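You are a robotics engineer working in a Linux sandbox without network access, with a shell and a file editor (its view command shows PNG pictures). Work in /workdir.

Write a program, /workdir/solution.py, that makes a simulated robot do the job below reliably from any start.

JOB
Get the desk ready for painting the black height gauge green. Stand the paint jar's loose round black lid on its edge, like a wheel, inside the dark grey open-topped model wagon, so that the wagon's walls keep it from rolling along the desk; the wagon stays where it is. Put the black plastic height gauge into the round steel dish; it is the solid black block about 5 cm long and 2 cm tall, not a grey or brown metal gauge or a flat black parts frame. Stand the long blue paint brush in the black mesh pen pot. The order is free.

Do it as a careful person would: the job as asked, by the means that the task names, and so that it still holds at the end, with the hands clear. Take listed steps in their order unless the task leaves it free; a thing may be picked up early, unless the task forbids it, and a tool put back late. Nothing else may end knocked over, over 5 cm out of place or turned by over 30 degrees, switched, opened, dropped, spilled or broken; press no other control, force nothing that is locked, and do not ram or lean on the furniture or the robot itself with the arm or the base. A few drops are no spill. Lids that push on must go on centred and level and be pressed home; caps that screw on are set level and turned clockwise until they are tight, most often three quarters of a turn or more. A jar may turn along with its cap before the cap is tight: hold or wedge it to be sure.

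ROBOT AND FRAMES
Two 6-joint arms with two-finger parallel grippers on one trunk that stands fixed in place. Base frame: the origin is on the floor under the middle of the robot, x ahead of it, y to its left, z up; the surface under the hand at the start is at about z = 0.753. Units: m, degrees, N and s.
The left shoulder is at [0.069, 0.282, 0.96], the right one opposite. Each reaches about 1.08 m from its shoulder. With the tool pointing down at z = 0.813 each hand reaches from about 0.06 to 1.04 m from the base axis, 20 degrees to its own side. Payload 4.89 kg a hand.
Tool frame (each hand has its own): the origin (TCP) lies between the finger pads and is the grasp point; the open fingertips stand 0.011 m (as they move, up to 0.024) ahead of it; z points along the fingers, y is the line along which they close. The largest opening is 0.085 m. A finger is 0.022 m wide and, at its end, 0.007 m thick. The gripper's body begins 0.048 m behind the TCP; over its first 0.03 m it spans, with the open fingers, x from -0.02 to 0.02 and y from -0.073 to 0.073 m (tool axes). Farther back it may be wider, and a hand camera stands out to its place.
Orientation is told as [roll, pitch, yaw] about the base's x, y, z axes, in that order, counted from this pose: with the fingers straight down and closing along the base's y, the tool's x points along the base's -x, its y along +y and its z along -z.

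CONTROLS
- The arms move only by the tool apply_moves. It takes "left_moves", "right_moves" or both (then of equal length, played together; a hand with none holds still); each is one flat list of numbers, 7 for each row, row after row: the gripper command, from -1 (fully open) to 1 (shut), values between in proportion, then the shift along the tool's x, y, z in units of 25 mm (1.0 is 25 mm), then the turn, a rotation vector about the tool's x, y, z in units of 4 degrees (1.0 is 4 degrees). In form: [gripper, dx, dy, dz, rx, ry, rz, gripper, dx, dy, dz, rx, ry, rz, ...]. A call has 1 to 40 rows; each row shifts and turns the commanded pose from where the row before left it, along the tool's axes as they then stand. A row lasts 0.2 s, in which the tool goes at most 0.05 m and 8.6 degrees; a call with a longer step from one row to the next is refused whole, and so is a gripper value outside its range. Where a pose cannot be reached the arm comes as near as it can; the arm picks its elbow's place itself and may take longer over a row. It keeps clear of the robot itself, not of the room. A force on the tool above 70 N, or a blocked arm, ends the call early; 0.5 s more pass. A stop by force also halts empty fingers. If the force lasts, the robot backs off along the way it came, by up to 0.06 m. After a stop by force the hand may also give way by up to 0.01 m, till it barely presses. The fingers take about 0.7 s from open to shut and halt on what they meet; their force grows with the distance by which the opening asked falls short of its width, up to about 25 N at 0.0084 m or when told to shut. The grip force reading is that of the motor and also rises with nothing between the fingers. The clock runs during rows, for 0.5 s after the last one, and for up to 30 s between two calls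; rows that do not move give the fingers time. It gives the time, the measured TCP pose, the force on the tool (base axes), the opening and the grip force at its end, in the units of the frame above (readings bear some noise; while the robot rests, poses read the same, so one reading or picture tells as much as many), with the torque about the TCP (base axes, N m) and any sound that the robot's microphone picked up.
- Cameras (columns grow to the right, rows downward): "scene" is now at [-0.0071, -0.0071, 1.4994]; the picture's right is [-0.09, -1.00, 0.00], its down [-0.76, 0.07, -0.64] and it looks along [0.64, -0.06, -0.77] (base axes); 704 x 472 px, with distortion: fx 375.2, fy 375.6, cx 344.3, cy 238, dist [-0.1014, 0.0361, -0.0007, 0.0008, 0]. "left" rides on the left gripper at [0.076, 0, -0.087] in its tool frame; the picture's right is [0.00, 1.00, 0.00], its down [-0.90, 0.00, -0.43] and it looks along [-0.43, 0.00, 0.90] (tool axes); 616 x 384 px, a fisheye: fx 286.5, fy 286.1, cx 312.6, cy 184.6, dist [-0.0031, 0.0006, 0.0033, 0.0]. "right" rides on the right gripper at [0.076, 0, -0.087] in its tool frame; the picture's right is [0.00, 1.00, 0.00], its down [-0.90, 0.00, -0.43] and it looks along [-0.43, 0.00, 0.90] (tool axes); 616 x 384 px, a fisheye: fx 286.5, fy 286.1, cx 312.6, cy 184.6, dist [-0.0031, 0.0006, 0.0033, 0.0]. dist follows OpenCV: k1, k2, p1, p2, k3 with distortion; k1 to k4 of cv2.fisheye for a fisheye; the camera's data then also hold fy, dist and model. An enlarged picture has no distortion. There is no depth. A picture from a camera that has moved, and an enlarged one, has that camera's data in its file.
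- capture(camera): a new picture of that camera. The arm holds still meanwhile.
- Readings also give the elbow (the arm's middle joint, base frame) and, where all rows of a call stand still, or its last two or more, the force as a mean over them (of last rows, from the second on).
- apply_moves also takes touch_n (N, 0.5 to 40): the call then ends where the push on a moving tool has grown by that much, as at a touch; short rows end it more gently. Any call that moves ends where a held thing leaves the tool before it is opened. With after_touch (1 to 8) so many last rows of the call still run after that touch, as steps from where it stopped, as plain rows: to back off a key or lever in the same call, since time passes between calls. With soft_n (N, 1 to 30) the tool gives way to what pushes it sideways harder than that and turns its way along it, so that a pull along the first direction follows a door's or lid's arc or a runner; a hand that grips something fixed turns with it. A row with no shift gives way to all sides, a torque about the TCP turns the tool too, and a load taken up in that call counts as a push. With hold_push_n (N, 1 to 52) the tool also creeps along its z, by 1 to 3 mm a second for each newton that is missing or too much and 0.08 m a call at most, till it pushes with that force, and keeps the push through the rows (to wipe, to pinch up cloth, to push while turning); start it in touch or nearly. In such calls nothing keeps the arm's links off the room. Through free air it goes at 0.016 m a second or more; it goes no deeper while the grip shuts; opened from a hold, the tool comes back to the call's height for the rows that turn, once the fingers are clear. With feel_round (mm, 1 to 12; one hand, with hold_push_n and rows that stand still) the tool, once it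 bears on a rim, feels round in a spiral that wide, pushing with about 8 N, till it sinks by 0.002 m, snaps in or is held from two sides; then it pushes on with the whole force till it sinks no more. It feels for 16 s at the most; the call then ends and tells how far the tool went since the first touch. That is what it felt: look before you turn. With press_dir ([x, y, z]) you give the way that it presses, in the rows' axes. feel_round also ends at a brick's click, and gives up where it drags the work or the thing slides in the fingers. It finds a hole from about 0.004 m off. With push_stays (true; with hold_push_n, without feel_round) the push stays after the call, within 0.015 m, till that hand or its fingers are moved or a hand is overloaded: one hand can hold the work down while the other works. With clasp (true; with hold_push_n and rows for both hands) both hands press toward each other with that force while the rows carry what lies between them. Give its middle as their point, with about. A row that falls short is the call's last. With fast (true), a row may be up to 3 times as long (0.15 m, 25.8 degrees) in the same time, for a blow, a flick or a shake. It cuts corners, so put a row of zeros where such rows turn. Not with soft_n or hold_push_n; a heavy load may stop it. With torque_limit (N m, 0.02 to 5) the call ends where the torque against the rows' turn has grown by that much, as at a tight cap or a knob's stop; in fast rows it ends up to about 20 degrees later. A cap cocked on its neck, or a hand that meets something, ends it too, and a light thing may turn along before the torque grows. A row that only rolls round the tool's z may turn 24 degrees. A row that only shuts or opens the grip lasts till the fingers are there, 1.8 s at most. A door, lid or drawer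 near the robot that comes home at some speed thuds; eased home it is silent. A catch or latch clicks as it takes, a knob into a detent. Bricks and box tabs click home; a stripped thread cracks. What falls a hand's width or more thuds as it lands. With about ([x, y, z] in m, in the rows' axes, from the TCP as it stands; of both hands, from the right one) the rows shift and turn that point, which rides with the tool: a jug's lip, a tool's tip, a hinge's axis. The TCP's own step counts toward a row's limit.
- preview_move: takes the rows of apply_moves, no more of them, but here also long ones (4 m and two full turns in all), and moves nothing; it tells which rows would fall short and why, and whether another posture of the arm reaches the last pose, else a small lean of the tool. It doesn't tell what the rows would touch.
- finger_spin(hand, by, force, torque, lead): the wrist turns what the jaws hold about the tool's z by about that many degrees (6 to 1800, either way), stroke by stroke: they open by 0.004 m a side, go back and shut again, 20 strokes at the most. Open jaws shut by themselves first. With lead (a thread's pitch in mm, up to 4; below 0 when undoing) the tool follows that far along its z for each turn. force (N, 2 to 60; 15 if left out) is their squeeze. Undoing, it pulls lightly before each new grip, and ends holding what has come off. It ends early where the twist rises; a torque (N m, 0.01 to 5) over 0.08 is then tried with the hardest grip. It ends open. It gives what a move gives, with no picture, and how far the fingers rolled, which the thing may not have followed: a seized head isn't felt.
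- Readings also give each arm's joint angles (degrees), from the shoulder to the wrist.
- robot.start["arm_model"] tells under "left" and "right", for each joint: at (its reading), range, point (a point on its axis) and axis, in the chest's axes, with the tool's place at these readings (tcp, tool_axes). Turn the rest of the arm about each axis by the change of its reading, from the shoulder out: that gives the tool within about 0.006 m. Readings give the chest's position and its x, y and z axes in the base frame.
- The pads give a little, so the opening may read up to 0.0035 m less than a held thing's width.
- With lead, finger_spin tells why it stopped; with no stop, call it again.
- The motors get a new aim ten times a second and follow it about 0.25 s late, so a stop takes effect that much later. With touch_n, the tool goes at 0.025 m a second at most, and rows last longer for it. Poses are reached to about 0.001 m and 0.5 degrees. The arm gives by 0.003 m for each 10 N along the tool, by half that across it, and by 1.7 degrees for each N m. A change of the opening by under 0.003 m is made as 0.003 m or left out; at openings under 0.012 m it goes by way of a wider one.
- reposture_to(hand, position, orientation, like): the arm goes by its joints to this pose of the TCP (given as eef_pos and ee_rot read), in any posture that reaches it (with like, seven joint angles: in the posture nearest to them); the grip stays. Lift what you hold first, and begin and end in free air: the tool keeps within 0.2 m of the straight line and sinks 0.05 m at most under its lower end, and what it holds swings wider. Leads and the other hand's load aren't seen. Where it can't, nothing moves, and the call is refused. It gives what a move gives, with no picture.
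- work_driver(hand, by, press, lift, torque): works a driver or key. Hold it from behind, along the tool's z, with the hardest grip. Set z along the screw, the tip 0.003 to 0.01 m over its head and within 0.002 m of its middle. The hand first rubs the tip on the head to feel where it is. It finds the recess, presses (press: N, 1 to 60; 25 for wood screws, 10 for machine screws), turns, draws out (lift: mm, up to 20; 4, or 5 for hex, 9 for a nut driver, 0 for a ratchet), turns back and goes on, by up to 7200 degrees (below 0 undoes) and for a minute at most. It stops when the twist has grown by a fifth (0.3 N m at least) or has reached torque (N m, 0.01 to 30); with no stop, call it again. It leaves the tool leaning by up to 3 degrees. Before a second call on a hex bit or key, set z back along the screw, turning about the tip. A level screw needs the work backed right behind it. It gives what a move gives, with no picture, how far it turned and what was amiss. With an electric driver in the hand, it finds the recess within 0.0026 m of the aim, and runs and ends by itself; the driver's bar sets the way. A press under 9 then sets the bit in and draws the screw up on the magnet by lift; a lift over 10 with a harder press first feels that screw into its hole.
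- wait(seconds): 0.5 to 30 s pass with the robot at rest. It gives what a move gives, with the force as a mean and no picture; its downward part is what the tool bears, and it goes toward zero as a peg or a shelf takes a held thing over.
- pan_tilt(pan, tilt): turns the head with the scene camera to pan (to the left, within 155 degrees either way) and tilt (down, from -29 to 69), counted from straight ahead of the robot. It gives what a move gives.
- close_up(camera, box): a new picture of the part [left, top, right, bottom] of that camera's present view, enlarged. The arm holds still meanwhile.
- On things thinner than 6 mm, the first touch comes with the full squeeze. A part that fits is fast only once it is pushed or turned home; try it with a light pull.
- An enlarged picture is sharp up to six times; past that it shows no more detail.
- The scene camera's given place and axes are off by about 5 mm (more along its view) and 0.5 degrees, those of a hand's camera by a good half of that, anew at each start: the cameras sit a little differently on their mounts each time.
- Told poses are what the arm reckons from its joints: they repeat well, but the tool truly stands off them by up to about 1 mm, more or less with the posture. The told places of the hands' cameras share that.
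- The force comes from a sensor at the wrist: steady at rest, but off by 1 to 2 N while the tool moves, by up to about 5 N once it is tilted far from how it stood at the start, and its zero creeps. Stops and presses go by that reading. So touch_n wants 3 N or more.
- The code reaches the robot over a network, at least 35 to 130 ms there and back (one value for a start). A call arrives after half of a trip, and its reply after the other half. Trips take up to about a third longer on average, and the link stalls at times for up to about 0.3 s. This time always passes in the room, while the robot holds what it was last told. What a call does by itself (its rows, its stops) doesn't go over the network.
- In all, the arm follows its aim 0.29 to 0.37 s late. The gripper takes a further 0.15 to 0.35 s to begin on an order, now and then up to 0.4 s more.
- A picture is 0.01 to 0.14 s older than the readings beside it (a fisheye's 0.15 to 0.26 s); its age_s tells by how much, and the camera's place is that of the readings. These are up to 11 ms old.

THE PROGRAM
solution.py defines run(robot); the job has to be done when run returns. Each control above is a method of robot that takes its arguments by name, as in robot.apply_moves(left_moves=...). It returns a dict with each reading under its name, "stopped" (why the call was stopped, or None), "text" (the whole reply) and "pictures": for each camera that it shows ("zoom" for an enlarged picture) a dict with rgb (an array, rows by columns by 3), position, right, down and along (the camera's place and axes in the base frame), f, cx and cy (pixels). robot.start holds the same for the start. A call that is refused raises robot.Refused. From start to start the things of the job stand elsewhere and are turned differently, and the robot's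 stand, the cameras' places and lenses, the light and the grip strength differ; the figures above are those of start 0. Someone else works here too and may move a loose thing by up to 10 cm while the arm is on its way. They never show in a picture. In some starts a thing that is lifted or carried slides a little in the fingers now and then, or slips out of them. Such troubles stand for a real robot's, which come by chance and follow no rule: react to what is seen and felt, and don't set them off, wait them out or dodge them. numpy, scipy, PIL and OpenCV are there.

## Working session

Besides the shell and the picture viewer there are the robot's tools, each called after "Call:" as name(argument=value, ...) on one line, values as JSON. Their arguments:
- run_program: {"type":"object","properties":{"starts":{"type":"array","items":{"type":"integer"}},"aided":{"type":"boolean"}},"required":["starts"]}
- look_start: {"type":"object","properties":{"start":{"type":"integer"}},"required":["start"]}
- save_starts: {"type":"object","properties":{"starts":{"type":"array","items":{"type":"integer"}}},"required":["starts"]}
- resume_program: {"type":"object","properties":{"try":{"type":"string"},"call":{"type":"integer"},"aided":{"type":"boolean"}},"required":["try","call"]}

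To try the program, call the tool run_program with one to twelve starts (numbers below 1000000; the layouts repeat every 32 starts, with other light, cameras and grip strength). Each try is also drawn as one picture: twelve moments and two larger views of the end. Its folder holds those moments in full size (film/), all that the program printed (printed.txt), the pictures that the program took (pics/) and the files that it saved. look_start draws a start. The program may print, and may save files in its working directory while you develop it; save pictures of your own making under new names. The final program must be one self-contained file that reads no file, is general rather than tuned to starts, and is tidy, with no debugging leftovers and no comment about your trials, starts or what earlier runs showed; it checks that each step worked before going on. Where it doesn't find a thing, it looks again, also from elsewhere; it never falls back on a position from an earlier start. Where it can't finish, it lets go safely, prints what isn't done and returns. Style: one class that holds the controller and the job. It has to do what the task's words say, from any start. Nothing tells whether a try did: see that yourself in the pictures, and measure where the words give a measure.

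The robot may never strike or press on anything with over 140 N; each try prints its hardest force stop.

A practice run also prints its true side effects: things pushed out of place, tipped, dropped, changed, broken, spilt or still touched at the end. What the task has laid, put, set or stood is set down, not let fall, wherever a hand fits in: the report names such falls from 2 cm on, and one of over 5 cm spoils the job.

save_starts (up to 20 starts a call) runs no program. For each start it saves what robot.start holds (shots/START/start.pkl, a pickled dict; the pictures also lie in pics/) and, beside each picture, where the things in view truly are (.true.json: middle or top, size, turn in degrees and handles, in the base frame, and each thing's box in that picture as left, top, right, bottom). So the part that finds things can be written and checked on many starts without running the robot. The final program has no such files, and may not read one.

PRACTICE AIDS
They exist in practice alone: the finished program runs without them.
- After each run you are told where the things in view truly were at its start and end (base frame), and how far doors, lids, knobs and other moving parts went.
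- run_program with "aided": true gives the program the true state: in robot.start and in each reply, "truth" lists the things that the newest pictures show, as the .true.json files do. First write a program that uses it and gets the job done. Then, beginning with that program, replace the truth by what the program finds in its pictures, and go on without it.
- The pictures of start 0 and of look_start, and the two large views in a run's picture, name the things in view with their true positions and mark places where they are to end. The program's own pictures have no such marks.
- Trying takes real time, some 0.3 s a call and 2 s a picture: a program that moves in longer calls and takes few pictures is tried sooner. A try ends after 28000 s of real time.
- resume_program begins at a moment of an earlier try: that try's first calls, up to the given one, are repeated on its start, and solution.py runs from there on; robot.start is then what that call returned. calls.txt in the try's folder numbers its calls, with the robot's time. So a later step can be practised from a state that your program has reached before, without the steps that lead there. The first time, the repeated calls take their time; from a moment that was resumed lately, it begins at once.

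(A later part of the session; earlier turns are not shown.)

```bash
cd /workdir; cat src/a_head.py src/b_motion.py
```

```text
"""Gets the desk ready for painting: lid into the wagon, gauge into the dish, brush into the pot.

The head camera surveys the desk and the hand cameras measure each thing just before it is
touched. Lengths are in metres and angles in radians, in the base frame unless noted.
A pose is a pair of the TCP's place and the matrix whose columns are the tool's axes.
A thing's place is its x, y and yaw. A ball is its x, y, z and radius.
"""
import itertools
from collections import namedtuple

import cv2
import numpy as np
from scipy import ndimage, optimize
from scipy.spatial.transform import Rotation

HANDS = ("left", "right")
SIDE = {"left": 1.0, "right": -1.0}
OTHER = {"left": "right", "right": "left"}
UP = np.array([0.0, 0.0, 1.0])
FINGERS_DOWN = np.diag([-1.0, 1.0, -1.0])
WIDEST, FINGER_WIDTH = 0.085, 0.022
ARM_REACH = 0.86

DESK = 0.750
MAT = DESK + 0.003
CLUTTER = DESK + 0.060
WORK_MIDDLE, WORK_REACH = np.array([0.62, 0.0, DESK]), np.array([0.33, 0.64])

LID_RADIUS, LID_THICKNESS = 0.016, 0.011
WAGON_LENGTH, WAGON_WIDTH, WAGON_FLOOR, WAGON_TOP = 0.084, 0.030, DESK + 0.015, DESK + 0.029
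GAUGE_LENGTH, GAUGE_WIDTH, GAUGE_HEIGHT = 0.037, 0.014, 0.020
DISH_RADIUS, DISH_FLOOR_RADIUS, DISH_FLOOR, DISH_TOP = 0.0745, 0.062, DESK + 0.014, DESK + 0.042
POT_RADIUS, POT_FLOOR, POT_TOP = 0.039, DESK + 0.007, DESK + 0.098
JAR_TOP = DESK + 0.040
BRUSH_LENGTH, BRUSH_HANDLE, BRUSH_RADIUS = 0.225, 0.166, 0.0045

# A thing shows its feature at height z and looks the same after a turn by its period (0: any turn).
# It stands on its floor, within its length, width and height. A match that scores under least is
# not that thing. The wheel is the lid when it stands on its edge.
Kind = namedtuple("Kind", "feature z period floor length width height least")
KINDS = {"wagon": Kind("solid", DESK + 0.020, np.pi, DESK, 0.104, 0.038, WAGON_TOP - DESK, 0.7),
         "pot": Kind("solid", POT_FLOOR, 0, DESK, 0.082, 0.082, POT_TOP - DESK, 0.55),
         "dish": Kind(None, DISH_FLOOR, 0, DESK, 0.152, 0.152, DISH_TOP - DESK, 0.7),
         "jar": Kind("green", JAR_TOP - 0.006, 0, DESK, 0.036, 0.036, JAR_TOP - DESK, 0.66),
         "lid": Kind("grey", DESK + LID_THICKNESS, 0, DESK, 0.034, 0.034, LID_THICKNESS, 0.72),
         "wheel": Kind("dark", DESK + LID_RADIUS, np.pi, DESK, 0.034, 0.014, 2 * LID_RADIUS, 0.64),
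         "brush": Kind("blue", DESK + BRUSH_RADIUS, 2 * np.pi, DESK, BRUSH_LENGTH, 0.01, 0.01, 0.6),
         "gauge": Kind("solid", MAT + 0.01, np.pi, MAT, 0.048, 0.022, GAUGE_HEIGHT, 0.65)}
LARGE, SMALL = ("wagon", "pot", "dish", "jar"), ("lid", "wheel", "gauge")
HOMES = {"lid": "wagon", "gauge": "dish", "brush": "pot"}
ATTEMPTS = 6

# The brush's slope, and the height of its handle's end and its distance from the pot's axis:
# carried level, turned up beside the pot, over the pot and standing in it.
BRUSH_STAGES = ((0.0, DESK + 0.06, 0.07), (1.2, POT_TOP + 0.02, 0.06),
                (1.33, POT_TOP + 0.022, 0.0), (1.33, POT_FLOOR, 0.0))

# The openings between which the fingers hold a thing properly, and the height of their tips on it.
# They stay above the wheel's middle, so that they can open above the wagon's walls.
Grip = namedtuple("Grip", "least most height")
GRIPS = {"lid": Grip(0.027, 0.036, 0.0007), "wheel": Grip(0.006, 0.016, LID_RADIUS + 0.002),
         "gauge": Grip(0.006, 0.026, 0.0007), "brush": Grip(0.002, 0.014, 0.0007)}

# What a hand holds, with balls that cover it in the tool's frame.
Load = namedtuple("Load", "name balls")


def ramp(values, low, high):
    """0 at low, 1 at high and level beyond them."""
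    return np.clip((values - low) / (high - low), 0, 1)


def turn(vector):
    """The rotation matrix of a rotation vector."""
    return cv2.Rodrigues(np.asarray(vector, float))[0]


def turn_between(first, second):
    """The rotation vector that takes the first axes to the second, in the first axes."""
    return Rotation.from_matrix(first.T @ second).as_rotvec()


def wrap(angle, period=2 * np.pi):
    return (angle + period / 2) % period - period / 2


def heading(yaw, slope=0.0):
    return np.array([np.cos(yaw) * np.cos(slope), np.sin(yaw) * np.cos(slope), np.sin(slope)])


def at(place, z):
    return np.array([place[0], place[1], z])


def apart(first, second):
    """The distance between two places on the desk."""
    return float(np.hypot(first[0] - second[0], first[1] - second[1]))


def side_of(place):
    return "left" if place[1] > 0 else "right"


def shifted(pose, shift):
    return pose[0] + shift, pose[1]


def alike(first, second, distance, angle):
    """Whether two poses differ by no more than that."""
    return np.linalg.norm(first[0] - second[0]) < distance and np.linalg.norm(turn_between(first[1], second[1])) < angle


def aside(first, second):
    """About how far a hand moves sideways from one pose to the other."""
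    return apart(first[0], second[0]) + 0.1 * np.linalg.norm(turn_between(first[1], second[1]))


def tool_axes(yaw, lean=(0.0, 0.0, 0.0)):
    """The fingers down, turned by yaw and then tilted by the level rotation vector lean."""
    return turn(lean) @ turn(yaw * UP) @ FINGERS_DOWN


def yaw_and_lean(axes):
    hinge = np.cross(-UP, axes[:, 2])
    sine = np.linalg.norm(hinge)
    lean = hinge * np.arctan2(sine, -axes[2, 2]) / max(sine, 1e-9)
    upright = turn(-lean) @ axes @ FINGERS_DOWN
    return np.arctan2(upright[1, 0], upright[0, 0]), lean


def fingertip(opening):
    """How far the fingertips stand ahead of the TCP; they swing forward as they shut."""
    return 0.0572 * np.sqrt(1 - (opening / 0.1143 - 0.094) ** 2) - 0.0327


def touching(point, axes, opening):
    """The pose in which the fingertips, at that opening, just touch a level surface at a point."""
    return point - fingertip(opening) * axes[:, 2] + FINGER_WIDTH / 2 * abs(axes[2, 0]) * UP, axes


def project(view, points):
    """The pixels of points in a picture without distortion."""
    local = (np.asarray(points) - view["position"]) @ view["axes"]
    return view["f"] * local[..., :2] / np.maximum(local[..., 2:], 1e-3) + view["centre"]


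def cast(view, pixels, z):
    """The points at height z that these pixels show."""
    flat = (np.asarray(pixels, float) - view["centre"]) / view["f"]
    rays = np.concatenate([flat, np.ones_like(flat[..., :1])], -1) @ view["axes"].T
    return view["position"] + rays * (z - view["position"][2]) / rays[..., 2:]


def reframed(view, origin, axes=np.eye(3)):
    """The same view, told in the frame with that origin and those axes."""
    return {**view, "position": (view["position"] - origin) @ axes, "axes": axes.T @ view["axes"]}


def circle(centre, radius, count=48):
    angles = np.arange(count) * 2 * np.pi / count
    return np.asarray(centre) + radius * np.stack([np.cos(angles), np.sin(angles), 0 * angles], 1)


def hoop(centre, radius, thickness):
    """Balls in a level circle."""
    return np.column_stack([circle(centre, radius, 64), np.full(64, thickness)])


def lattice(centre, reach, step, z):
    """Evenly spaced points at height z, within reach of a centre along x and y."""
    spans = [middle + step * np.arange(-int(span / step), int(span / step) + 1)
             for middle, span in zip(centre, np.broadcast_to(reach, 2))]
    return np.stack(np.meshgrid(*spans, [z]), -1).reshape(-1, 3)


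def beads(first, last, radius):
    """Balls in a row that cover a rod."""
    count = 1 + int(np.ceil(np.linalg.norm(np.subtract(last, first)) / max(radius, 0.008)))
    return np.column_stack([np.linspace(first, last, count), np.full(count, radius)])


def lid_rests():
    """The ways in which the lid can rest in the wagon, on its edge and fallen over.
    Each is its middle and its axle in the wagon's frame."""
    upright = [[0, y, WAGON_FLOOR + LID_RADIUS, *heading(np.pi / 2 + yaw)]
               for y in np.linspace(-0.008, 0.008, 17) for yaw in np.linspace(-0.5, 0.5, 11)]
    fallen = [[0, 0, WAGON_TOP + LID_THICKNESS / 2, *heading(np.pi / 2, 1.55)]]
    for tilt, side, play in itertools.product((0.56, 0.8), (-1, 1), (0.0, 0.001, 0.002)):
        foot = [0, side * (WAGON_WIDTH / 2 - play - (WAGON_TOP - WAGON_FLOOR) / np.tan(tilt)), WAGON_FLOOR]
        axle = heading(side * np.pi / 2, tilt + np.pi / 2)
        fallen.append([*(foot + LID_RADIUS * heading(side * np.pi / 2, tilt) + LID_THICKNESS / 2 * axle), *axle])
    return np.array(upright), np.array(fallen)


class DeskJob:
    """The controller of the two arms and the three cameras, and the job that they do."""

    def __init__(self, robot):
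        self.robot = robot
        self.state = robot.start
        self.first_pose = {hand: self.pose(hand) for hand in HANDS}
        self.opening = {hand: WIDEST for hand in HANDS}
        self.load = {hand: None for hand in HANDS}
        self.mount_error = {camera: np.zeros(6) for camera in HANDS + ("scene",)}
        self.head_view = robot.start["pictures"]["scene"]
        self.places = {}
        self.covers = {}
        self.slopes = dict.fromkeys(KINDS, 0.0)
        self.front = WORK_MIDDLE[0] - WORK_REACH[0]
        self.misses = {name: [] for name in KINDS}
        self.tries = dict.fromkeys(HOMES, 0)
        self.stowed = set()
        self.tiles = {}

    # ---------------------------------------------------------------- the arms' geometry

    def pose(self, hand):
        angles = Rotation.from_euler("xyz", self.state[hand + "_ee_rot"], degrees=True)
        return np.array(self.state[hand + "_eef_pos"]), angles.as_matrix() @ FINGERS_DOWN

    def joints(self, hand):
        return np.radians(self.state[hand + "_joint angles"])

    def chain(self, hand, joints):
        """The tool's pose at these joint angles, and a point and the axis of each joint."""
        model = self.robot.start["arm_model"][hand]
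        axes = np.array(self.robot.start["chest axes"]).T
        shift = np.array(self.robot.start["chest position"])
        points, hinges = [], []
        for point, axis, angle in zip(model["point"], model["axis"], joints - np.radians(model["at"])):
            points.append(axes @ point + shift)
            hinges.append(axes @ axis)
            swing = turn(hinges[-1] * angle)
            axes, shift = swing @ axes, swing @ (shift - points[-1]) + points[-1]
        pose = axes @ model["tcp"] + shift, axes @ np.array(model["tool_axes"]).T
        return pose, np.array(points), np.array(hinges)

    def stretch(self, hand, place):
        """How far a place on the desk is from the upright axis about which an arm swings."""
        return apart(place, self.chain(hand, self.joints(hand))[1][0])

    def hand_for(self, name, wanted):
        """The wanted hand, unless a thing is beyond its easy reach and nearer to the other one."""
        return min(wanted, OTHER[wanted], key=lambda hand: max(self.stretch(hand, self.places[name]), ARM_REACH))

    def follow(self, hand, joints, pose):
        """The joint angles next to the given ones that reach a pose, or None."""
        limits = np.radians(self.robot.start["arm_model"][hand]["range"])
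        moving = limits[:, 1] > limits[:, 0]
        solved = joints.copy()
        for _ in range(10):
            (place, axes), points, hinges = self.chain(hand, solved)
            error = np.concatenate([pose[0] - place, 0.3 * axes @ turn_between(axes, pose[1])])
            if np.linalg.norm(error) < 1e-3:
                room = np.minimum(solved - limits[:, 0], limits[:, 1] - solved)[moving]
                smooth = np.abs(solved - joints).max() < 0.6
                return solved if smooth and room.min() > 0.05 and abs(np.sin(solved[5])) > 0.2 else None
            jacobian = np.vstack([np.cross(hinges, place - points).T, 0.3 * hinges.T])
            solved += jacobian.T @ np.linalg.solve(jacobian @ jacobian.T + 1e-5 * np.eye(6), error)
        return None

    @staticmethod
    def hand_balls(pose, opening, load=None):
        """Balls (x, y, z, radius) that cover the fingers with their load, and the rest of the hand."""
        tip, half = fingertip(opening), opening / 2
        knuckle = np.array([0, half + 0.026, tip - 0.051, 0.015])
        corner = np.array([0, 0.056 + 0.07 * opening, -0.064 - 0.28 * opening, 0.015])
        finger = np.array([[x, half + 0.0035, tip - back, 0.0045] for x in (-0.007, 0.007) for back in (0.0045, 0.018)]
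                          + [[0, half + 0.011, tip - 0.03, 0.012], knuckle, (knuckle + corner) / 2, corner])
        fingers = np.vstack([finger, finger * [1, -1, 1, 1]] + ([load.balls] if load else []))
        body = np.array([[0, 0, -0.078, 0.034], [0, 0, -0.11, 0.04], [0, 0, -0.15, 0.042], [0, 0, -0.19, 0.046],
                         [0, 0, -0.245, 0.064], [0.05, 0, -0.125, 0.025], [0.08, 0, -0.102, 0.028]])
        return [np.column_stack([pose[0] + part[:, :3] @ pose[1].T, part[:, 3]]) for part in (fingers, body)]

    def arm_balls(self, hand, joints):
        """Balls that cover the forearm and the wrist."""
        (place, axes), points, _ = self.chain(hand, joints)
        elbow, first, second, third = points[3], points[4], points[5], place - 0.242 * axes[:, 2]
        forearm = [[*(elbow + share * (first - elbow)), 0.058] for share in np.linspace(0, 0.85, 7)]
        return np.array(forearm + [[*first, 0.064], [*(first + second) / 2, 0.05], [*second, 0.064],
                                   [*(second + third) / 2, 0.05]])

    def whole_arm(self, hand, loaded=True):
        parts = self.hand_balls(self.pose(hand), self.state[hand + "_opening"], self.load[hand] if loaded else None)
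        return np.vstack(parts + [self.arm_balls(hand, self.joints(hand))])

    def posts(self, ignore=()):
        """Upright cylinders (x, y, top, radius) that cover the things found so far."""
        posts = [post for name, cover in self.covers.items() if name not in ignore for post in cover]
        return np.array(posts).reshape(-1, 4)

    @staticmethod
    def gap(fingers, body, posts, others=None):
        """The least clearance of these balls; the body also keeps above the desk's low clutter."""
        balls = np.vstack([fingers, body])
        gaps = [(body[:, 2] - body[:, 3]).min() - CLUTTER + 0.01]
        if len(posts):
            beside = np.linalg.norm(balls[:, None, :2] - posts[:, :2], axis=2) - posts[:, 3]
            above = balls[:, None, 2] - posts[:, 2]
            gaps.append((np.hypot(np.maximum(beside, 0), np.maximum(above, 0)) - balls[:, 3:]).min())
        if others is not None:
            between = np.linalg.norm(balls[:, None, :3] - others[:, :3], axis=2)
            gaps.append((between - balls[:, 3:] - others[:, 3]).min())
        return min(gaps)

    # ---------------------------------------------------------------- paths

    @staticmethod
    def path(start, goal, step, long_way=False, about=np.zeros(3)):
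        """Poses, one a row, that ease from start to goal; the tool point about goes straight."""
        (yaw, lean), (last_yaw, last_lean) = yaw_and_lean(start[1]), yaw_and_lean(goal[1])
        twist = wrap(last_yaw - yaw)
        if long_way:
            twist -= np.copysign(2 * np.pi, twist)
        first, last = start[0] + start[1] @ about, goal[0] + goal[1] @ about
        angle = np.hypot(twist, 1.15 * np.linalg.norm(last_lean - lean))
        length = np.linalg.norm(last - first) + angle * np.linalg.norm(about)
        count = int(np.ceil(max(length / step, angle / np.radians(7.0), 1e-6)))
        count += count > 1 and step > 0.004
        speeds = np.ones(count)
        if step > 0.004:
            speeds[[0, -1]] = 0.5
        poses = []
        for share in np.cumsum(speeds) / speeds.sum():
            axes = tool_axes(yaw + share * twist, lean + share * (last_lean - lean))
            poses.append((first + share * (last - first) - axes @ about, axes))
        return poses

    def trace(self, hand, joints, poses):
        """The joint angles along these poses, or None where the arm cannot follow."""
        track = []
        for pose in poses:
            joints = self.follow(hand, joints, pose)
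            if joints is None:
                return None
            track.append(joints)
        return track

    def route(self, hand, waypoints, step, start=None, about=np.zeros(3)):
        """Poses and joint angles through the waypoints, turning the way that the wrist allows."""
        pose, joints = start or (self.pose(hand), self.joints(hand))
        poses, track = [], []
        for waypoint in waypoints:
            for long_way in (False, True):
                leg = self.path(pose, waypoint, step, long_way, about)
                angles = self.trace(hand, joints, leg)
                if angles is not None:
                    break
            else:
                return None
            poses, track, pose, joints = poses + leg, track + angles, waypoint, angles[-1]
        return poses, track

    def route_gaps(self, hand, route, opening, load, ignore=()):
        """The clearance at each pose of a route, from the things and from the other arm."""
        posts, others = self.posts(ignore), self.whole_arm(OTHER[hand])
        gaps = []
        for pose, joints in zip(*route):
            fingers, body = self.hand_balls(pose, opening, load)
            gaps.append(self.gap(fingers, np.vstack([body, self.arm_balls(hand, joints)]), posts, others))
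        return np.array(gaps)

    def clear_route(self, hand, goal, ignore=(), about=np.zeros(3)):
        """The lowest route to a pose that keeps clear of everything, or None.
        Only straight above its two ends may it be as tight as they are."""
        place, axes = start = self.pose(hand)
        opening, load = self.opening[hand], self.load[hand]
        here = self.route_gaps(hand, ([start], [self.joints(hand)]), opening, load, ignore)[0]
        first, last = (place + axes @ about)[2], (goal[0] + goal[1] @ about)[2]
        options = [[goal]] + [[shifted(start, (z - first) * UP), shifted(goal, (z - last) * UP), goal]
                              for z in max(first, last) + np.array([0.0, 0.015, 0.03, 0.06, 0.1, 0.15, 0.22])]
        for waypoints in options:
            route = self.route(hand, waypoints, 0.025 if load else 0.045, about=about)
            if route is None:
                continue
            gaps = self.route_gaps(hand, route, opening, load, ignore)
            needed = [min(0.015, here - 0.002 + 0.3 * aside(pose, start), gaps[-1] - 0.002 + 0.3 * aside(pose, goal))
                      for pose in route[0]]
            if gaps[-1] > 0.003 and (gaps > needed).all() and self.reaches(hand, route[0]):
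                return route
        return None

    def reaches(self, hand, poses):
        """Whether the robot itself says that the arm can follow these poses."""
        poses = poses[::-1][::int(np.ceil(len(poses) / 40))][::-1]
        return f"{hand} hand would fall short" not in self.robot.preview_move(**self.moves(hand, poses))

    # ---------------------------------------------------------------- moving

    def moves(self, hand, poses):
        """The robot's argument that takes a hand through these poses, one row each."""
        command = float(np.clip(1 - 2 * self.opening[hand] / WIDEST, -1, 1))
        rows, (place, axes) = [], self.pose(hand)
        for next_place, next_axes in poses:
            shift = axes.T @ (next_place - place) / 0.025
            rows += [command, *shift.tolist(), *(np.degrees(turn_between(axes, next_axes)) / 4).tolist()]
            place, axes = next_place, next_axes
        return {hand + "_moves": rows}

    def play(self, hand, poses, **options):
        """Runs the poses and returns why the robot stopped early, or None."""
        self.tiles.clear()
        for first in range(0, max(len(poses) - 1, 1), 39):
            self.state = self.robot.apply_moves(**self.moves(hand, poses[first:first + 40]), **options)
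            if self.state["stopped"]:
                return self.state["stopped"]
        return None

    def drive(self, hand, poses, **options):
        """Runs the poses to their end, lets the arm settle and checks that it arrived."""
        stopped = self.play(hand, poses + poses[-1:] * 2, **options)
        if stopped:
            raise RuntimeError(f"the {hand} hand stopped: {stopped}")
        if not alike(self.pose(hand), poses[-1], 0.006, 0.05):
            raise RuntimeError(f"the {hand} hand fell short of its pose")

    def move(self, hand, goal, step=0.012, **options):
        self.drive(hand, self.path(self.pose(hand), goal, step), **options)

    def travel(self, hand, *goals, ignore=(), about=np.zeros(3)):
        """Goes by a clear route to the first of these poses that has one."""
        for goal in goals:
            route = self.clear_route(hand, goal, ignore, about)
            if route is not None:
                self.drive(hand, route[0])
                return goal
        raise RuntimeError(f"the {hand} hand has no clear way")

    def feel(self, hand, goal, slack, step=0.001):
        """Goes slowly toward a pose until it touches something, and tells how far short it stopped.
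        A touch more than slack short of the pose counts only if it comes twice at the same place."""
        short = np.inf
        while True:
            stopped = self.play(hand, self.path(self.pose(hand), goal, step), touch_n=3.0)
            before, short = short, np.linalg.norm(self.pose(hand)[0] - goal[0])
            if not stopped or short < slack or before - short < 0.002:
                return short

    def grip(self, hand, opening):
        """Drives the fingers to an opening and returns the one that they reached."""
        if opening != self.opening[hand]:
            self.opening[hand] = opening
            self.play(hand, [self.pose(hand)])
        return self.state[hand + "_opening"]

    def park(self, hand):
        """Raises a hand out of the head camera's view and out of the other hand's way."""
        goal = np.array([0.42, 0.40 * SIDE[hand], 1.2]), FINGERS_DOWN
        if np.linalg.norm(self.pose(hand)[0] - goal[0]) < 0.02:
            return
        route = self.clear_route(hand, goal)
        if route:
            self.drive(hand, route[0])
        else:
            place, axes = self.pose(hand)
            self.play(hand, self.path((place, axes), (at(place, goal[0][2]), axes), 0.02), touch_n=10.0)
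            if self.pose(hand)[0][2] < DESK + 0.3:
                raise RuntimeError(f"the {hand} hand cannot be raised")
            self.state = self.robot.reposture_to(hand=hand, position=goal[0].tolist(), orientation=[0, 0, 0],
                                                 like=list(self.robot.start[hand + "_joint angles"]))

    # ---------------------------------------------------------------- cameras

    def placed(self, picture, error):
        """A picture's camera, moved by the error of its mount (a shift and a turn in its own axes)."""
        axes = np.column_stack([picture["right"], picture["down"], picture["along"]])
        return {"position": picture["position"] + axes @ error[:3], "axes": axes @ turn(error[3:]),
                "f": picture["f"], "centre": np.array([picture["cx"], picture["cy"]]), "rgb": picture["rgb"]}

    def live_pixels(self, camera, points):
        """Where points lie in a camera's present, distorted view, and the size of that view."""
        lens = self.robot.start["pictures"][camera]
        if camera in HANDS:
            (place, axes), (first_place, first_axes) = self.pose(camera), self.first_pose[camera]
            points = first_place + (points - place) @ axes @ first_axes.T
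        view = self.placed(lens if camera in HANDS else self.head_view, np.zeros(6))
        local = (points - view["position"]) @ view["axes"]
        off_axis = np.maximum(np.linalg.norm(local[:, :2], axis=1, keepdims=True), 1e-9)
        angle = np.minimum(np.arctan2(off_axis, local[:, 2:]), 1.0)
        radius = angle if lens.get("model") == "fisheye" else np.tan(angle)
        radius = radius * (1 + lens["dist"][0] * radius ** 2 + lens["dist"][1] * radius ** 4)
        return lens["f"] * radius * local[:, :2] / off_axis + [lens["cx"], lens["cy"]], lens["rgb"].shape[1::-1]

    def picture(self, camera, points):
        """An enlarged picture, as the robot gives it, of the part of the view that holds these points."""
        pixels, size = self.live_pixels(camera, np.asarray(points))
        low = np.clip(pixels.min(0), 0, np.array(size) - 40)
        high = np.clip(pixels.max(0), low + 40, size)
        box = [int(value) for value in (*low, *high)]
        return self.robot.close_up(camera=camera, box=box)["pictures"]["zoom"]

    def view(self, camera, points):
        """An enlarged view of these points, with its maps of features."""
        view = self.placed(self.picture(camera, points), self.mount_error[camera])
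        arms = np.vstack([self.whole_arm(hand, loaded=False) for hand in HANDS])
        return self.masked({**view, "maps": self.features(view, np.mean(points, 0))}, arms)

    def aim_head(self, point):
        """Turns the head to a point unless that is near the middle of its view already."""
        ray = point - self.head_view["position"]
        if ray @ self.head_view["along"] < np.cos(0.12) * np.linalg.norm(ray):
            pan, tilt = np.degrees([np.arctan2(ray[1], ray[0]), np.arctan2(-ray[2], np.hypot(*ray[:2]))])
            self.robot.pan_tilt(pan=float(pan), tilt=float(min(tilt, 68)))
            self.state = self.robot.wait(seconds=0.5)
            self.head_view = self.robot.capture(camera="scene")["pictures"]["scene"]
```

```bash
cd /workdir; cat src/c_calib.py src/e_look.py
```

```text
    # ---------------------------------------------------------------- the cameras' mounts

    @staticmethod
    def overhead(view, centre, reach, z, scale):
        """A view as seen from straight above on the plane z: the picture, what of it is valid,
        and the place of its first pixel. Its columns run along x and its rows along y."""
        size = np.ceil(2 * np.broadcast_to(reach, 2) / scale).astype(int)
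        origin = at(np.asarray(centre)[:2] - (size - 1) * scale / 2, z)
        plane = np.column_stack([[scale, 0, 0], [0, scale, 0], origin - view["position"]])
        lens = np.array([[view["f"], 0, view["centre"][0]], [0, view["f"], view["centre"][1]], [0, 0, 1]])
        mapping, flags = lens @ view["axes"].T @ plane, cv2.INTER_LINEAR | cv2.WARP_INVERSE_MAP
        shrink = view["f"] * scale / np.linalg.norm(at(centre, z) - view["position"])
        rgb = cv2.GaussianBlur(view["rgb"].astype(np.float32), (0, 0), max(0.4 * shrink, 0.5))
        picture = cv2.warpPerspective(rgb, mapping, tuple(size), flags=flags, borderMode=cv2.BORDER_REPLICATE)
        valid = cv2.warpPerspective(np.ones(rgb.shape[:2], np.float32), mapping, tuple(size), flags=flags) > 0.99
        return picture, valid, origin

    def matches(self, first, second, spot):
        """Pixels at which two views show the same bits of the mat round a spot."""
        scale, half, search = 0.0005, 20, 84
        grains = []
        for view in (first, second):
            picture, valid, origin = self.overhead(view, spot, 0.13, MAT, scale)
            grey = np.log(picture.mean(2) + 10)
            grain = cv2.GaussianBlur(grey, (0, 0), 1.2) - cv2.GaussianBlur(grey, (0, 0), 5)
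            grains.append((np.clip(grain, -0.06, 0.06), valid))
        (grain, valid), (other, other_valid) = grains
        pairs, wide = [], half + search
        for row, column in itertools.product(range(wide, len(grain) - wide, 26), repeat=2):
            patch = np.s_[row - half:row + half + 1, column - half:column + half + 1]
            if not (valid[patch].all() and other_valid[patch].all()):
                continue
            around = other[row - wide:row + wide + 1, column - wide:column + wide + 1]
            score = cv2.matchTemplate(around, grain[patch], cv2.TM_CCOEFF_NORMED)
            _, best, _, (x, y) = cv2.minMaxLoc(score)
            if best > 0.6 and 0 < x < 2 * search and 0 < y < 2 * search:
                peaks = score[y, x - 1:x + 2], score[y - 1:y + 2, x]
                fine = [(c - a) / (2 * (2 * b - a - c) + 1e-9) for a, b, c in peaks]
                pairs.append([[column, row, 0], [column + x - search + fine[0], row + y - search + fine[1], 0]])
        points = origin + scale * np.array(pairs).reshape(-1, 2, 3)
        return project(first, points[:, 0]), project(second, points[:, 1])

    def solve_mounts(self, shots, spot):
        """Sets the errors of the cameras' mounts so that all their pictures of the mat agree."""
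        cameras = list(self.mount_error)
        spread = np.array([[0.003] * 3 + [0.005] * 3] * 2 + [[0.005] * 3 + [0.009] * 3])
        told = [self.placed(picture, np.zeros(6)) for _, picture in shots]
        pairs = [(a, b, *self.matches(told[a], told[b], spot)) for a, b in itertools.combinations(range(len(told)), 2)]
        pairs = [pair for pair in pairs if len(pair[2]) >= 8]
        if not pairs:
            raise RuntimeError("the cameras' pictures of the mat do not match")

        def gaps(errors):
            errors = errors.reshape(3, 6) * spread
            views = [self.placed(picture, errors[cameras.index(camera)]) for camera, picture in shots]
            return np.vstack([cast(views[a], here, MAT) - cast(views[b], there, MAT) for a, b, here, there in pairs])

        errors = np.zeros(18)
        for tolerance in (0.008, 0.003, 0.001):
            weights = 60 / np.hypot(1, np.linalg.norm(gaps(errors), axis=1, keepdims=True) / tolerance)
            errors = optimize.least_squares(lambda trial: np.append(gaps(trial)[:, :2] * weights, trial / 3), errors).x
        self.mount_error = dict(zip(cameras, errors.reshape(3, 6) * spread))

    def calibrate(self):
        """Shows the barest part of the mat to all three cameras, to learn how they sit on their mounts."""
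        view, step = self.tile(WORK_MIDDLE, 0.28), 0.005
        grid = lattice(WORK_MIDDLE, 0.3, step, MAT)
        bare = (self.sample(view, "warm", grid) < 0.12) & (self.sample(view, "solid", grid) < 0.5)
        bare = np.pad(bare.reshape(int(np.sqrt(len(grid))), -1), 1)
        room = step * ndimage.distance_transform_edt(bare)[1:-1, 1:-1].ravel()
        spot = grid[np.argmax(np.minimum(room, 0.07) - 0.1 * np.abs(grid - WORK_MIDDLE).sum(1))]
        shots = [("scene", self.picture("scene", circle(spot, 0.12)))]
        for hand in HANDS:
            for yaw, height in ((-1.2, 0.12), (0.0, 0.2), (1.2, 0.12)):
                self.travel(hand, *[(spot + [-back, 0, height + more], tool_axes(yaw))
                                    for back in (0, 0.05, 0.1, 0.15) for more in (0, 0.05)])
                shots.append((hand, self.picture(hand, circle(spot, 0.09))))
            self.park(hand)
        self.solve_mounts(shots, spot)


    # ---------------------------------------------------------------- looking

    def inside(self, home, place):
        """Whether a place lies on the floor of the dish or of the wagon."""
        if home not in self.places:
            return False
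        if home == "dish":
            return apart(place, self.places["dish"]) < DISH_FLOOR_RADIUS
        local = turn(-self.places["wagon"][2] * UP) @ (at(place, 0) - at(self.places["wagon"], 0))
        return abs(local[0]) < WAGON_LENGTH / 2 and abs(local[1]) < WAGON_WIDTH / 2

    def floor(self, name, place):
        """The height on which a thing stands at a place; for one that leans, the height under its middle."""
        if name in SMALL and self.inside("dish", place):
            return DISH_FLOOR
        if name in SMALL and self.inside("wagon", place):
            return WAGON_FLOOR
        return KINDS[name].floor + abs(np.sin(self.slopes[name])) * KINDS[name].length / 2

    def note(self, name, place):
        """Remembers a thing's place, and upright cylinders that cover it."""
        kind = KINDS[name]
        middle = at(place, self.floor(name, place) + kind.height)
        half = heading(place[2], self.slopes[name]) * (kind.length - kind.width) / 2
        self.places[name], self.covers[name] = np.array(place), beads(middle - half, middle + half, kind.width / 2)
        if name == "dish":
            self.covers[name] = hoop(middle, DISH_RADIUS - 0.004, 0.007)

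    def missed(self, name, place):
        """How often a hand has failed to see or to grip a thing at a place."""
        return sum(apart(place, miss) < 0.02 for miss in self.misses[name])

    def walls(self):
        """Balls that cover the walls of the dish and the wagon, so that they are not taken for a part of a thing."""
        balls = [np.zeros((0, 4))]
        if "dish" in self.covers:
            foot, top = (DESK + 0.007, DISH_FLOOR_RADIUS + 0.003), (DISH_TOP - 0.005, DISH_RADIUS - 0.003)
            balls += [hoop(at(self.places["dish"], z), radius, 0.005) for z, radius in np.linspace(foot, top, 4)]
        if "wagon" in self.covers:
            layers = [lattice((0, 0), (WAGON_LENGTH / 2, WAGON_WIDTH / 2), 0.0055, z)
                      for z in np.linspace(DESK + 0.005, WAGON_TOP - 0.003, 4)]
            body = self.spread(self.places["wagon"][None], np.vstack(layers))[0]
            balls.append(np.column_stack([body, np.full(len(body), 0.003)]))
        return np.vstack(balls)

    def spot(self, view, name, centre, reach, lenience=0.0):
        """The best match (score, x, y, yaw) of a thing that is on the desk and no part of another, or None.
        A match loses some of its score for each time that a hand has missed the thing there."""
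        if name in SMALL:
            view = self.masked(view, self.walls())
        view = reframed(view, (self.floor(name, centre) - KINDS[name].floor) * UP)
        others = self.posts(ignore=(name, "brush", *SMALL) if name in LARGE else (name,) if name in SMALL else KINDS)
        matches = [(score - 0.06 * self.missed(name, place), *place)
                   for score, *place in self.search(view, name, centre, reach) if place[0] > self.front - 0.005
                   and (np.linalg.norm(others[:, :2] - place[:2], axis=1) > others[:, 3]).all()]
        return max((match for match in matches if match[0] >= KINDS[name].least - lenience), default=None)

    def measure(self, camera, name, reach=0.025, lenience=0.0):
        """Looks for a thing round its last place and notes where it is; returns its score, or 0 if it is unseen."""
        kind, place = KINDS[name], self.places[name]
        centre = at(place, kind.z + self.floor(name, place) - kind.floor)
        view = self.view(camera, circle(centre, kind.length / 2 + reach + 0.015))
        match = self.spot(view, name, centre, reach, lenience)
        if match:
            self.note(name, match[1:])
        return match[0] if match else 0.0

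    def look_round(self, place):
        """Sees with the head whether someone has moved one of the larger things near a place."""
        for name in LARGE:
            if name in self.covers and apart(place, self.places[name]) < 0.3:
                self.measure("scene", name, 0.12)

    def tile(self, centre, reach):
        """The head's view of a part of the desk, taken anew once an arm has moved."""
        key = (*centre, reach)
        if key not in self.tiles:
            self.tiles[key] = self.view("scene", lattice(centre, reach, reach, DESK))
        return self.tiles[key]

    def find_front(self):
        """Finds the desk's front edge, where the dark floor gives way to the lit wood."""
        view = self.tile(WORK_MIDDLE, 0.36)
        xs = np.arange(WORK_MIDDLE[0] - 0.36, WORK_MIDDLE[0] - 0.12, 0.002)
        grid = np.dstack(np.broadcast_arrays(xs, np.linspace(-0.2, 0.2, 40)[:, None], DESK))
        behind, before = (self.sample(view, "light", grid + [shift, 0, 0]) for shift in (0.006, -0.006))
        self.front = xs[np.median(np.nan_to_num(behind - before), axis=0).argmax()]

    def hunt(self, name, centres, look, confirm):
        """Looks round one centre after another, from where a thing was last outward, and takes a closer look
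        at each match, until one is sure. Notes the best of them and tells whether there was any."""
        matches, last = [], self.places.get(name, WORK_MIDDLE + [0.1, -0.1, 0])
        for match in filter(None, map(look, sorted(centres, key=lambda centre: apart(centre, last)))):
            self.note(name, match[1:])
            matches.append((confirm(), *self.places[name]))
            del self.covers[name]
            if matches[-1][0] > 0.85:
                break
        score, *place = max(matches, default=[0.0])
        if score:
            self.note(name, place)
        return score > 0

    def scan(self, name):
        """Searches the desk with the head, part by part; tells whether the thing was seen."""
        def look(centre):
            low = np.maximum(centre[:2] - reach, WORK_MIDDLE[:2] - WORK_REACH)
            high = np.minimum(centre[:2] + reach, WORK_MIDDLE[:2] + WORK_REACH)
            return self.spot(self.tile(centre, reach), name, (low + high) / 2, (high - low) / 2)

        reach, step, ahead = (0.17, 0.25, 0.125) if name in ("gauge", "wheel") else (0.3, 0.36, 0.0)
        centres = lattice(WORK_MIDDLE + [ahead, 0, 0], WORK_REACH - 0.05, step, DESK)
        return self.hunt(name, centres, look, lambda: self.measure("scene", name))

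    def look_down(self, place, height, yaw=0.0, lean=0.0):
        """Brings the nearer hand, wide open, over a place, with the other one out of its way, and returns it.
        A hand that leans stands back from the place and looks low across it."""
        hand = side_of(place)
        self.park(OTHER[hand])
        self.grip(hand, WIDEST)
        yaws = [way + twist for twist in (0, -0.5, 0.5) for way in self.yaws(hand, yaw)]
        self.travel(hand, *[(at(place, DESK + z) - (0.02 + z * np.tan(lean)) * heading(yaw),
                             tool_axes(yaw, lean * heading(yaw - np.pi / 2)))
                            for z in height + np.array([0, 0.06, 0.12, 0.18]) for yaw in yaws])
        return hand

    def sweep(self, name):
        """Searches the desk with the hand cameras; tells whether the thing was seen."""
        def look(centre):
            view = self.view(self.look_down(centre, 0.22), circle(at(centre, DESK), 0.24))
            return self.spot(view, name, centre, 0.16)

        def confirm():
            return self.measure(self.look_down(self.places[name], 0.1 if name in SMALL else 0.22), name, lenience=0.1)

        centres = [(self.front + x, y) for x in (0.11, 0.34) for y in np.linspace(-0.46, 0.46, 5)]
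        seen = self.hunt(name, centres, look, confirm)
        self.stand_back()
        return seen

    def survey(self):
        """Finds anew, with the head, all things that have a part in what is left to do or may be in the way.
        A container that has not moved is known again even if something lies across it."""
        settled = self.stowed | {HOMES[name] for name in self.stowed}
        names = [name for name in KINDS if name not in settled and name != "wheel"]
        for name in names + ["wheel"] * ("lid" in names):
            self.covers.pop(name, None)
            self.slopes[name] = 0.0
        for name in names:
            known = name in HOMES.values() and name in self.places
            if not (known and self.measure("scene", name, 0.005, lenience=0.15)):
                self.scan(name)

    def need(self, *names):
        """The first of these that has been found or can be found from elsewhere."""
        for look in (self.covers.__contains__, self.scan, self.sweep):
            for name in names:
                if look(name):
                    return name
        raise LookupError(f"the {names[0]} is not to be seen")

    def find_lid_form(self):
        """Tells whether the lid lies flat or stands as a wheel. After a miss, a hand looks for the other form."""
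        form = self.need("lid", "wheel")
        other, place = "wheel" if form == "lid" else "lid", self.places[form]
        if self.missed(form, place) > self.missed(other, place):
            hand = self.look_down(place, 0.1)
            del self.covers[form]
            self.places[other] = place
            if self.measure(hand, other):
                return other
            self.note(form, place)
        return form

    def find_brush_slope(self):
        """A brush that has fallen may lean on something. Finds the slope on which the head and a hand agree."""
        centre = self.places["brush"]
        area = np.vstack([circle(at(centre, z), 0.18) for z in (DESK, POT_TOP)])
        self.stand_back()
        head, hand = self.view("scene", area), self.view(self.look_down(centre, 0.28), area)
        fits = []
        for slope in sorted(np.radians(np.arange(-56, 57, 4)), key=abs):
            self.slopes["brush"] = slope
            above = self.spot(hand, "brush", centre, 0.1)
            if above:
                beside = self.spot(head, "brush", above[1:], 0.012)
                agreement = 0
                if beside:
                    agreement = beside[0] - abs(wrap(above[3] - beside[3])) - 10 * apart(above[1:], beside[1:])
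                fits.append((above[0] + max(agreement, 0) - 0.1 * abs(slope), slope, above[1:]))
                if fits[-1][0] > 1.75 and slope == 0:
                    break
        if not fits:
            raise RuntimeError("the brush is not where the head saw it")
        _, self.slopes["brush"], place = max(fits)
        self.note("brush", place)

    def rest_scores(self, view, rests, alongs):
        """How well a lid in the best of these rests fits a view, for each place along the wagon."""
        middles = (rests[:, :3] + alongs[:, None, None] * heading(0.0)).reshape(-1, 3)
        axles = np.tile(rests[:, 3:], (len(alongs), 1))
        fits = self.rims(view, middles, axles, 0.0012) + 0.45 * self.wall_gaps(view, middles, axles)
        return fits.reshape(len(alongs), -1).max(1)

    def sees_lid_stowed(self, views):
        """Whether the lid stands on its edge in the wagon. Also notes one that has fallen over in it.
        The view that looks flattest across the walls tells whether it is there at all."""
        alongs = np.linspace(-1, 1, 35) * (WAGON_LENGTH / 2 - LID_RADIUS)
        wagon, scores, slants, seen = self.places["wagon"], [], [], False
        for view in views:
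            match = self.spot(view, "wagon", wagon, 0.01, lenience=0.15)
            if match:
                wagon, seen = np.array([*match[1:3], wagon[2] + wrap(match[3] - wagon[2], np.pi)]), True
            view = reframed(view, at(wagon, 0), turn(wagon[2] * UP))
            upright, fallen = (self.rest_scores(view, rests, alongs) for rests in lid_rests())
            scores.append([upright, fallen - 0.08])
            slants.append(abs(view["position"][1]) / (view["position"][2] - WAGON_TOP))
        self.note("wagon", wagon)
        if not seen or np.max(scores[np.argmax(slants)]) < 0.57:
            return False
        fallen, along = divmod(np.sum(scores, 0).argmax(), len(alongs))
        self.note("lid" if fallen else "wheel", wagon + alongs[along] * heading(wagon[2]))
        return not fallen

    def sees_gauge_stowed(self, views):
        """The steel may look black itself, so only what is darker than the steel round it counts here."""
        for view, lenience in zip(views, (0.2, 0.07)):
            maps = {**view["maps"], "solid": view["maps"]["blot"], "black": view["maps"]["blot"]}
            match = self.spot({**view, "maps": maps}, "gauge", self.places["dish"], DISH_FLOOR_RADIUS, lenience)
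            if match and self.inside("dish", match[1:]):
                self.note("gauge", match[1:])
                return True
        return False

    def sees_brush_stowed(self, views):
        """The handle shows as a blue line from the pot's floor to its rim and beyond."""
        pot = self.places["pot"]
        ends = lattice(pot, POT_RADIUS, 0.003, POT_FLOOR - 0.003)
        ends = ends[np.linalg.norm(ends[:, :2] - pot[:2], axis=1) < POT_RADIUS, None]
        ways = circle(at(pot, POT_TOP), POT_RADIUS - 0.007, 120) - ends
        ways /= np.linalg.norm(ways, axis=2, keepdims=True)
        scores = np.min([self.handle_score(view, ends, ways) for view in views], 0)
        if scores.max() < 0.4:
            return False
        end, bearing = np.unravel_index(scores.argmax(), scores.shape)
        foot = ends[end, 0] + 0.015 * UP
        self.covers["brush"] = beads(foot, foot + BRUSH_LENGTH * ways[end, bearing], 0.015)
        return True

    def is_stowed(self, name, expected):
        """Whether a thing is seen where it belongs. The head alone may confirm what is expected;
        for anything else a hand looks too, across the head's line of sight and across the wagon's walls."""
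        if HOMES[name] not in self.places:
            return False
        sees = getattr(self, f"sees_{name}_stowed")
        home, size, length = self.places[HOMES[name]], KINDS[HOMES[name]], KINDS[name].length
        area = np.vstack([circle(at(home, DESK + z), size.length / 2 + length / 3) for z in (0, 1.6 * size.height)])
        views = [self.view("scene", area)]
        if expected and sees(views):
            return True
        if name == "lid":
            views.append(self.view(self.look_down(home, 0.13, home[2] + np.pi / 2, lean=0.5), area))
        views.append(self.view(self.look_down(home, length + 0.065, np.arctan2(home[1], home[0]) + np.pi / 2), area))
        self.stand_back()
        return sees(views)
```

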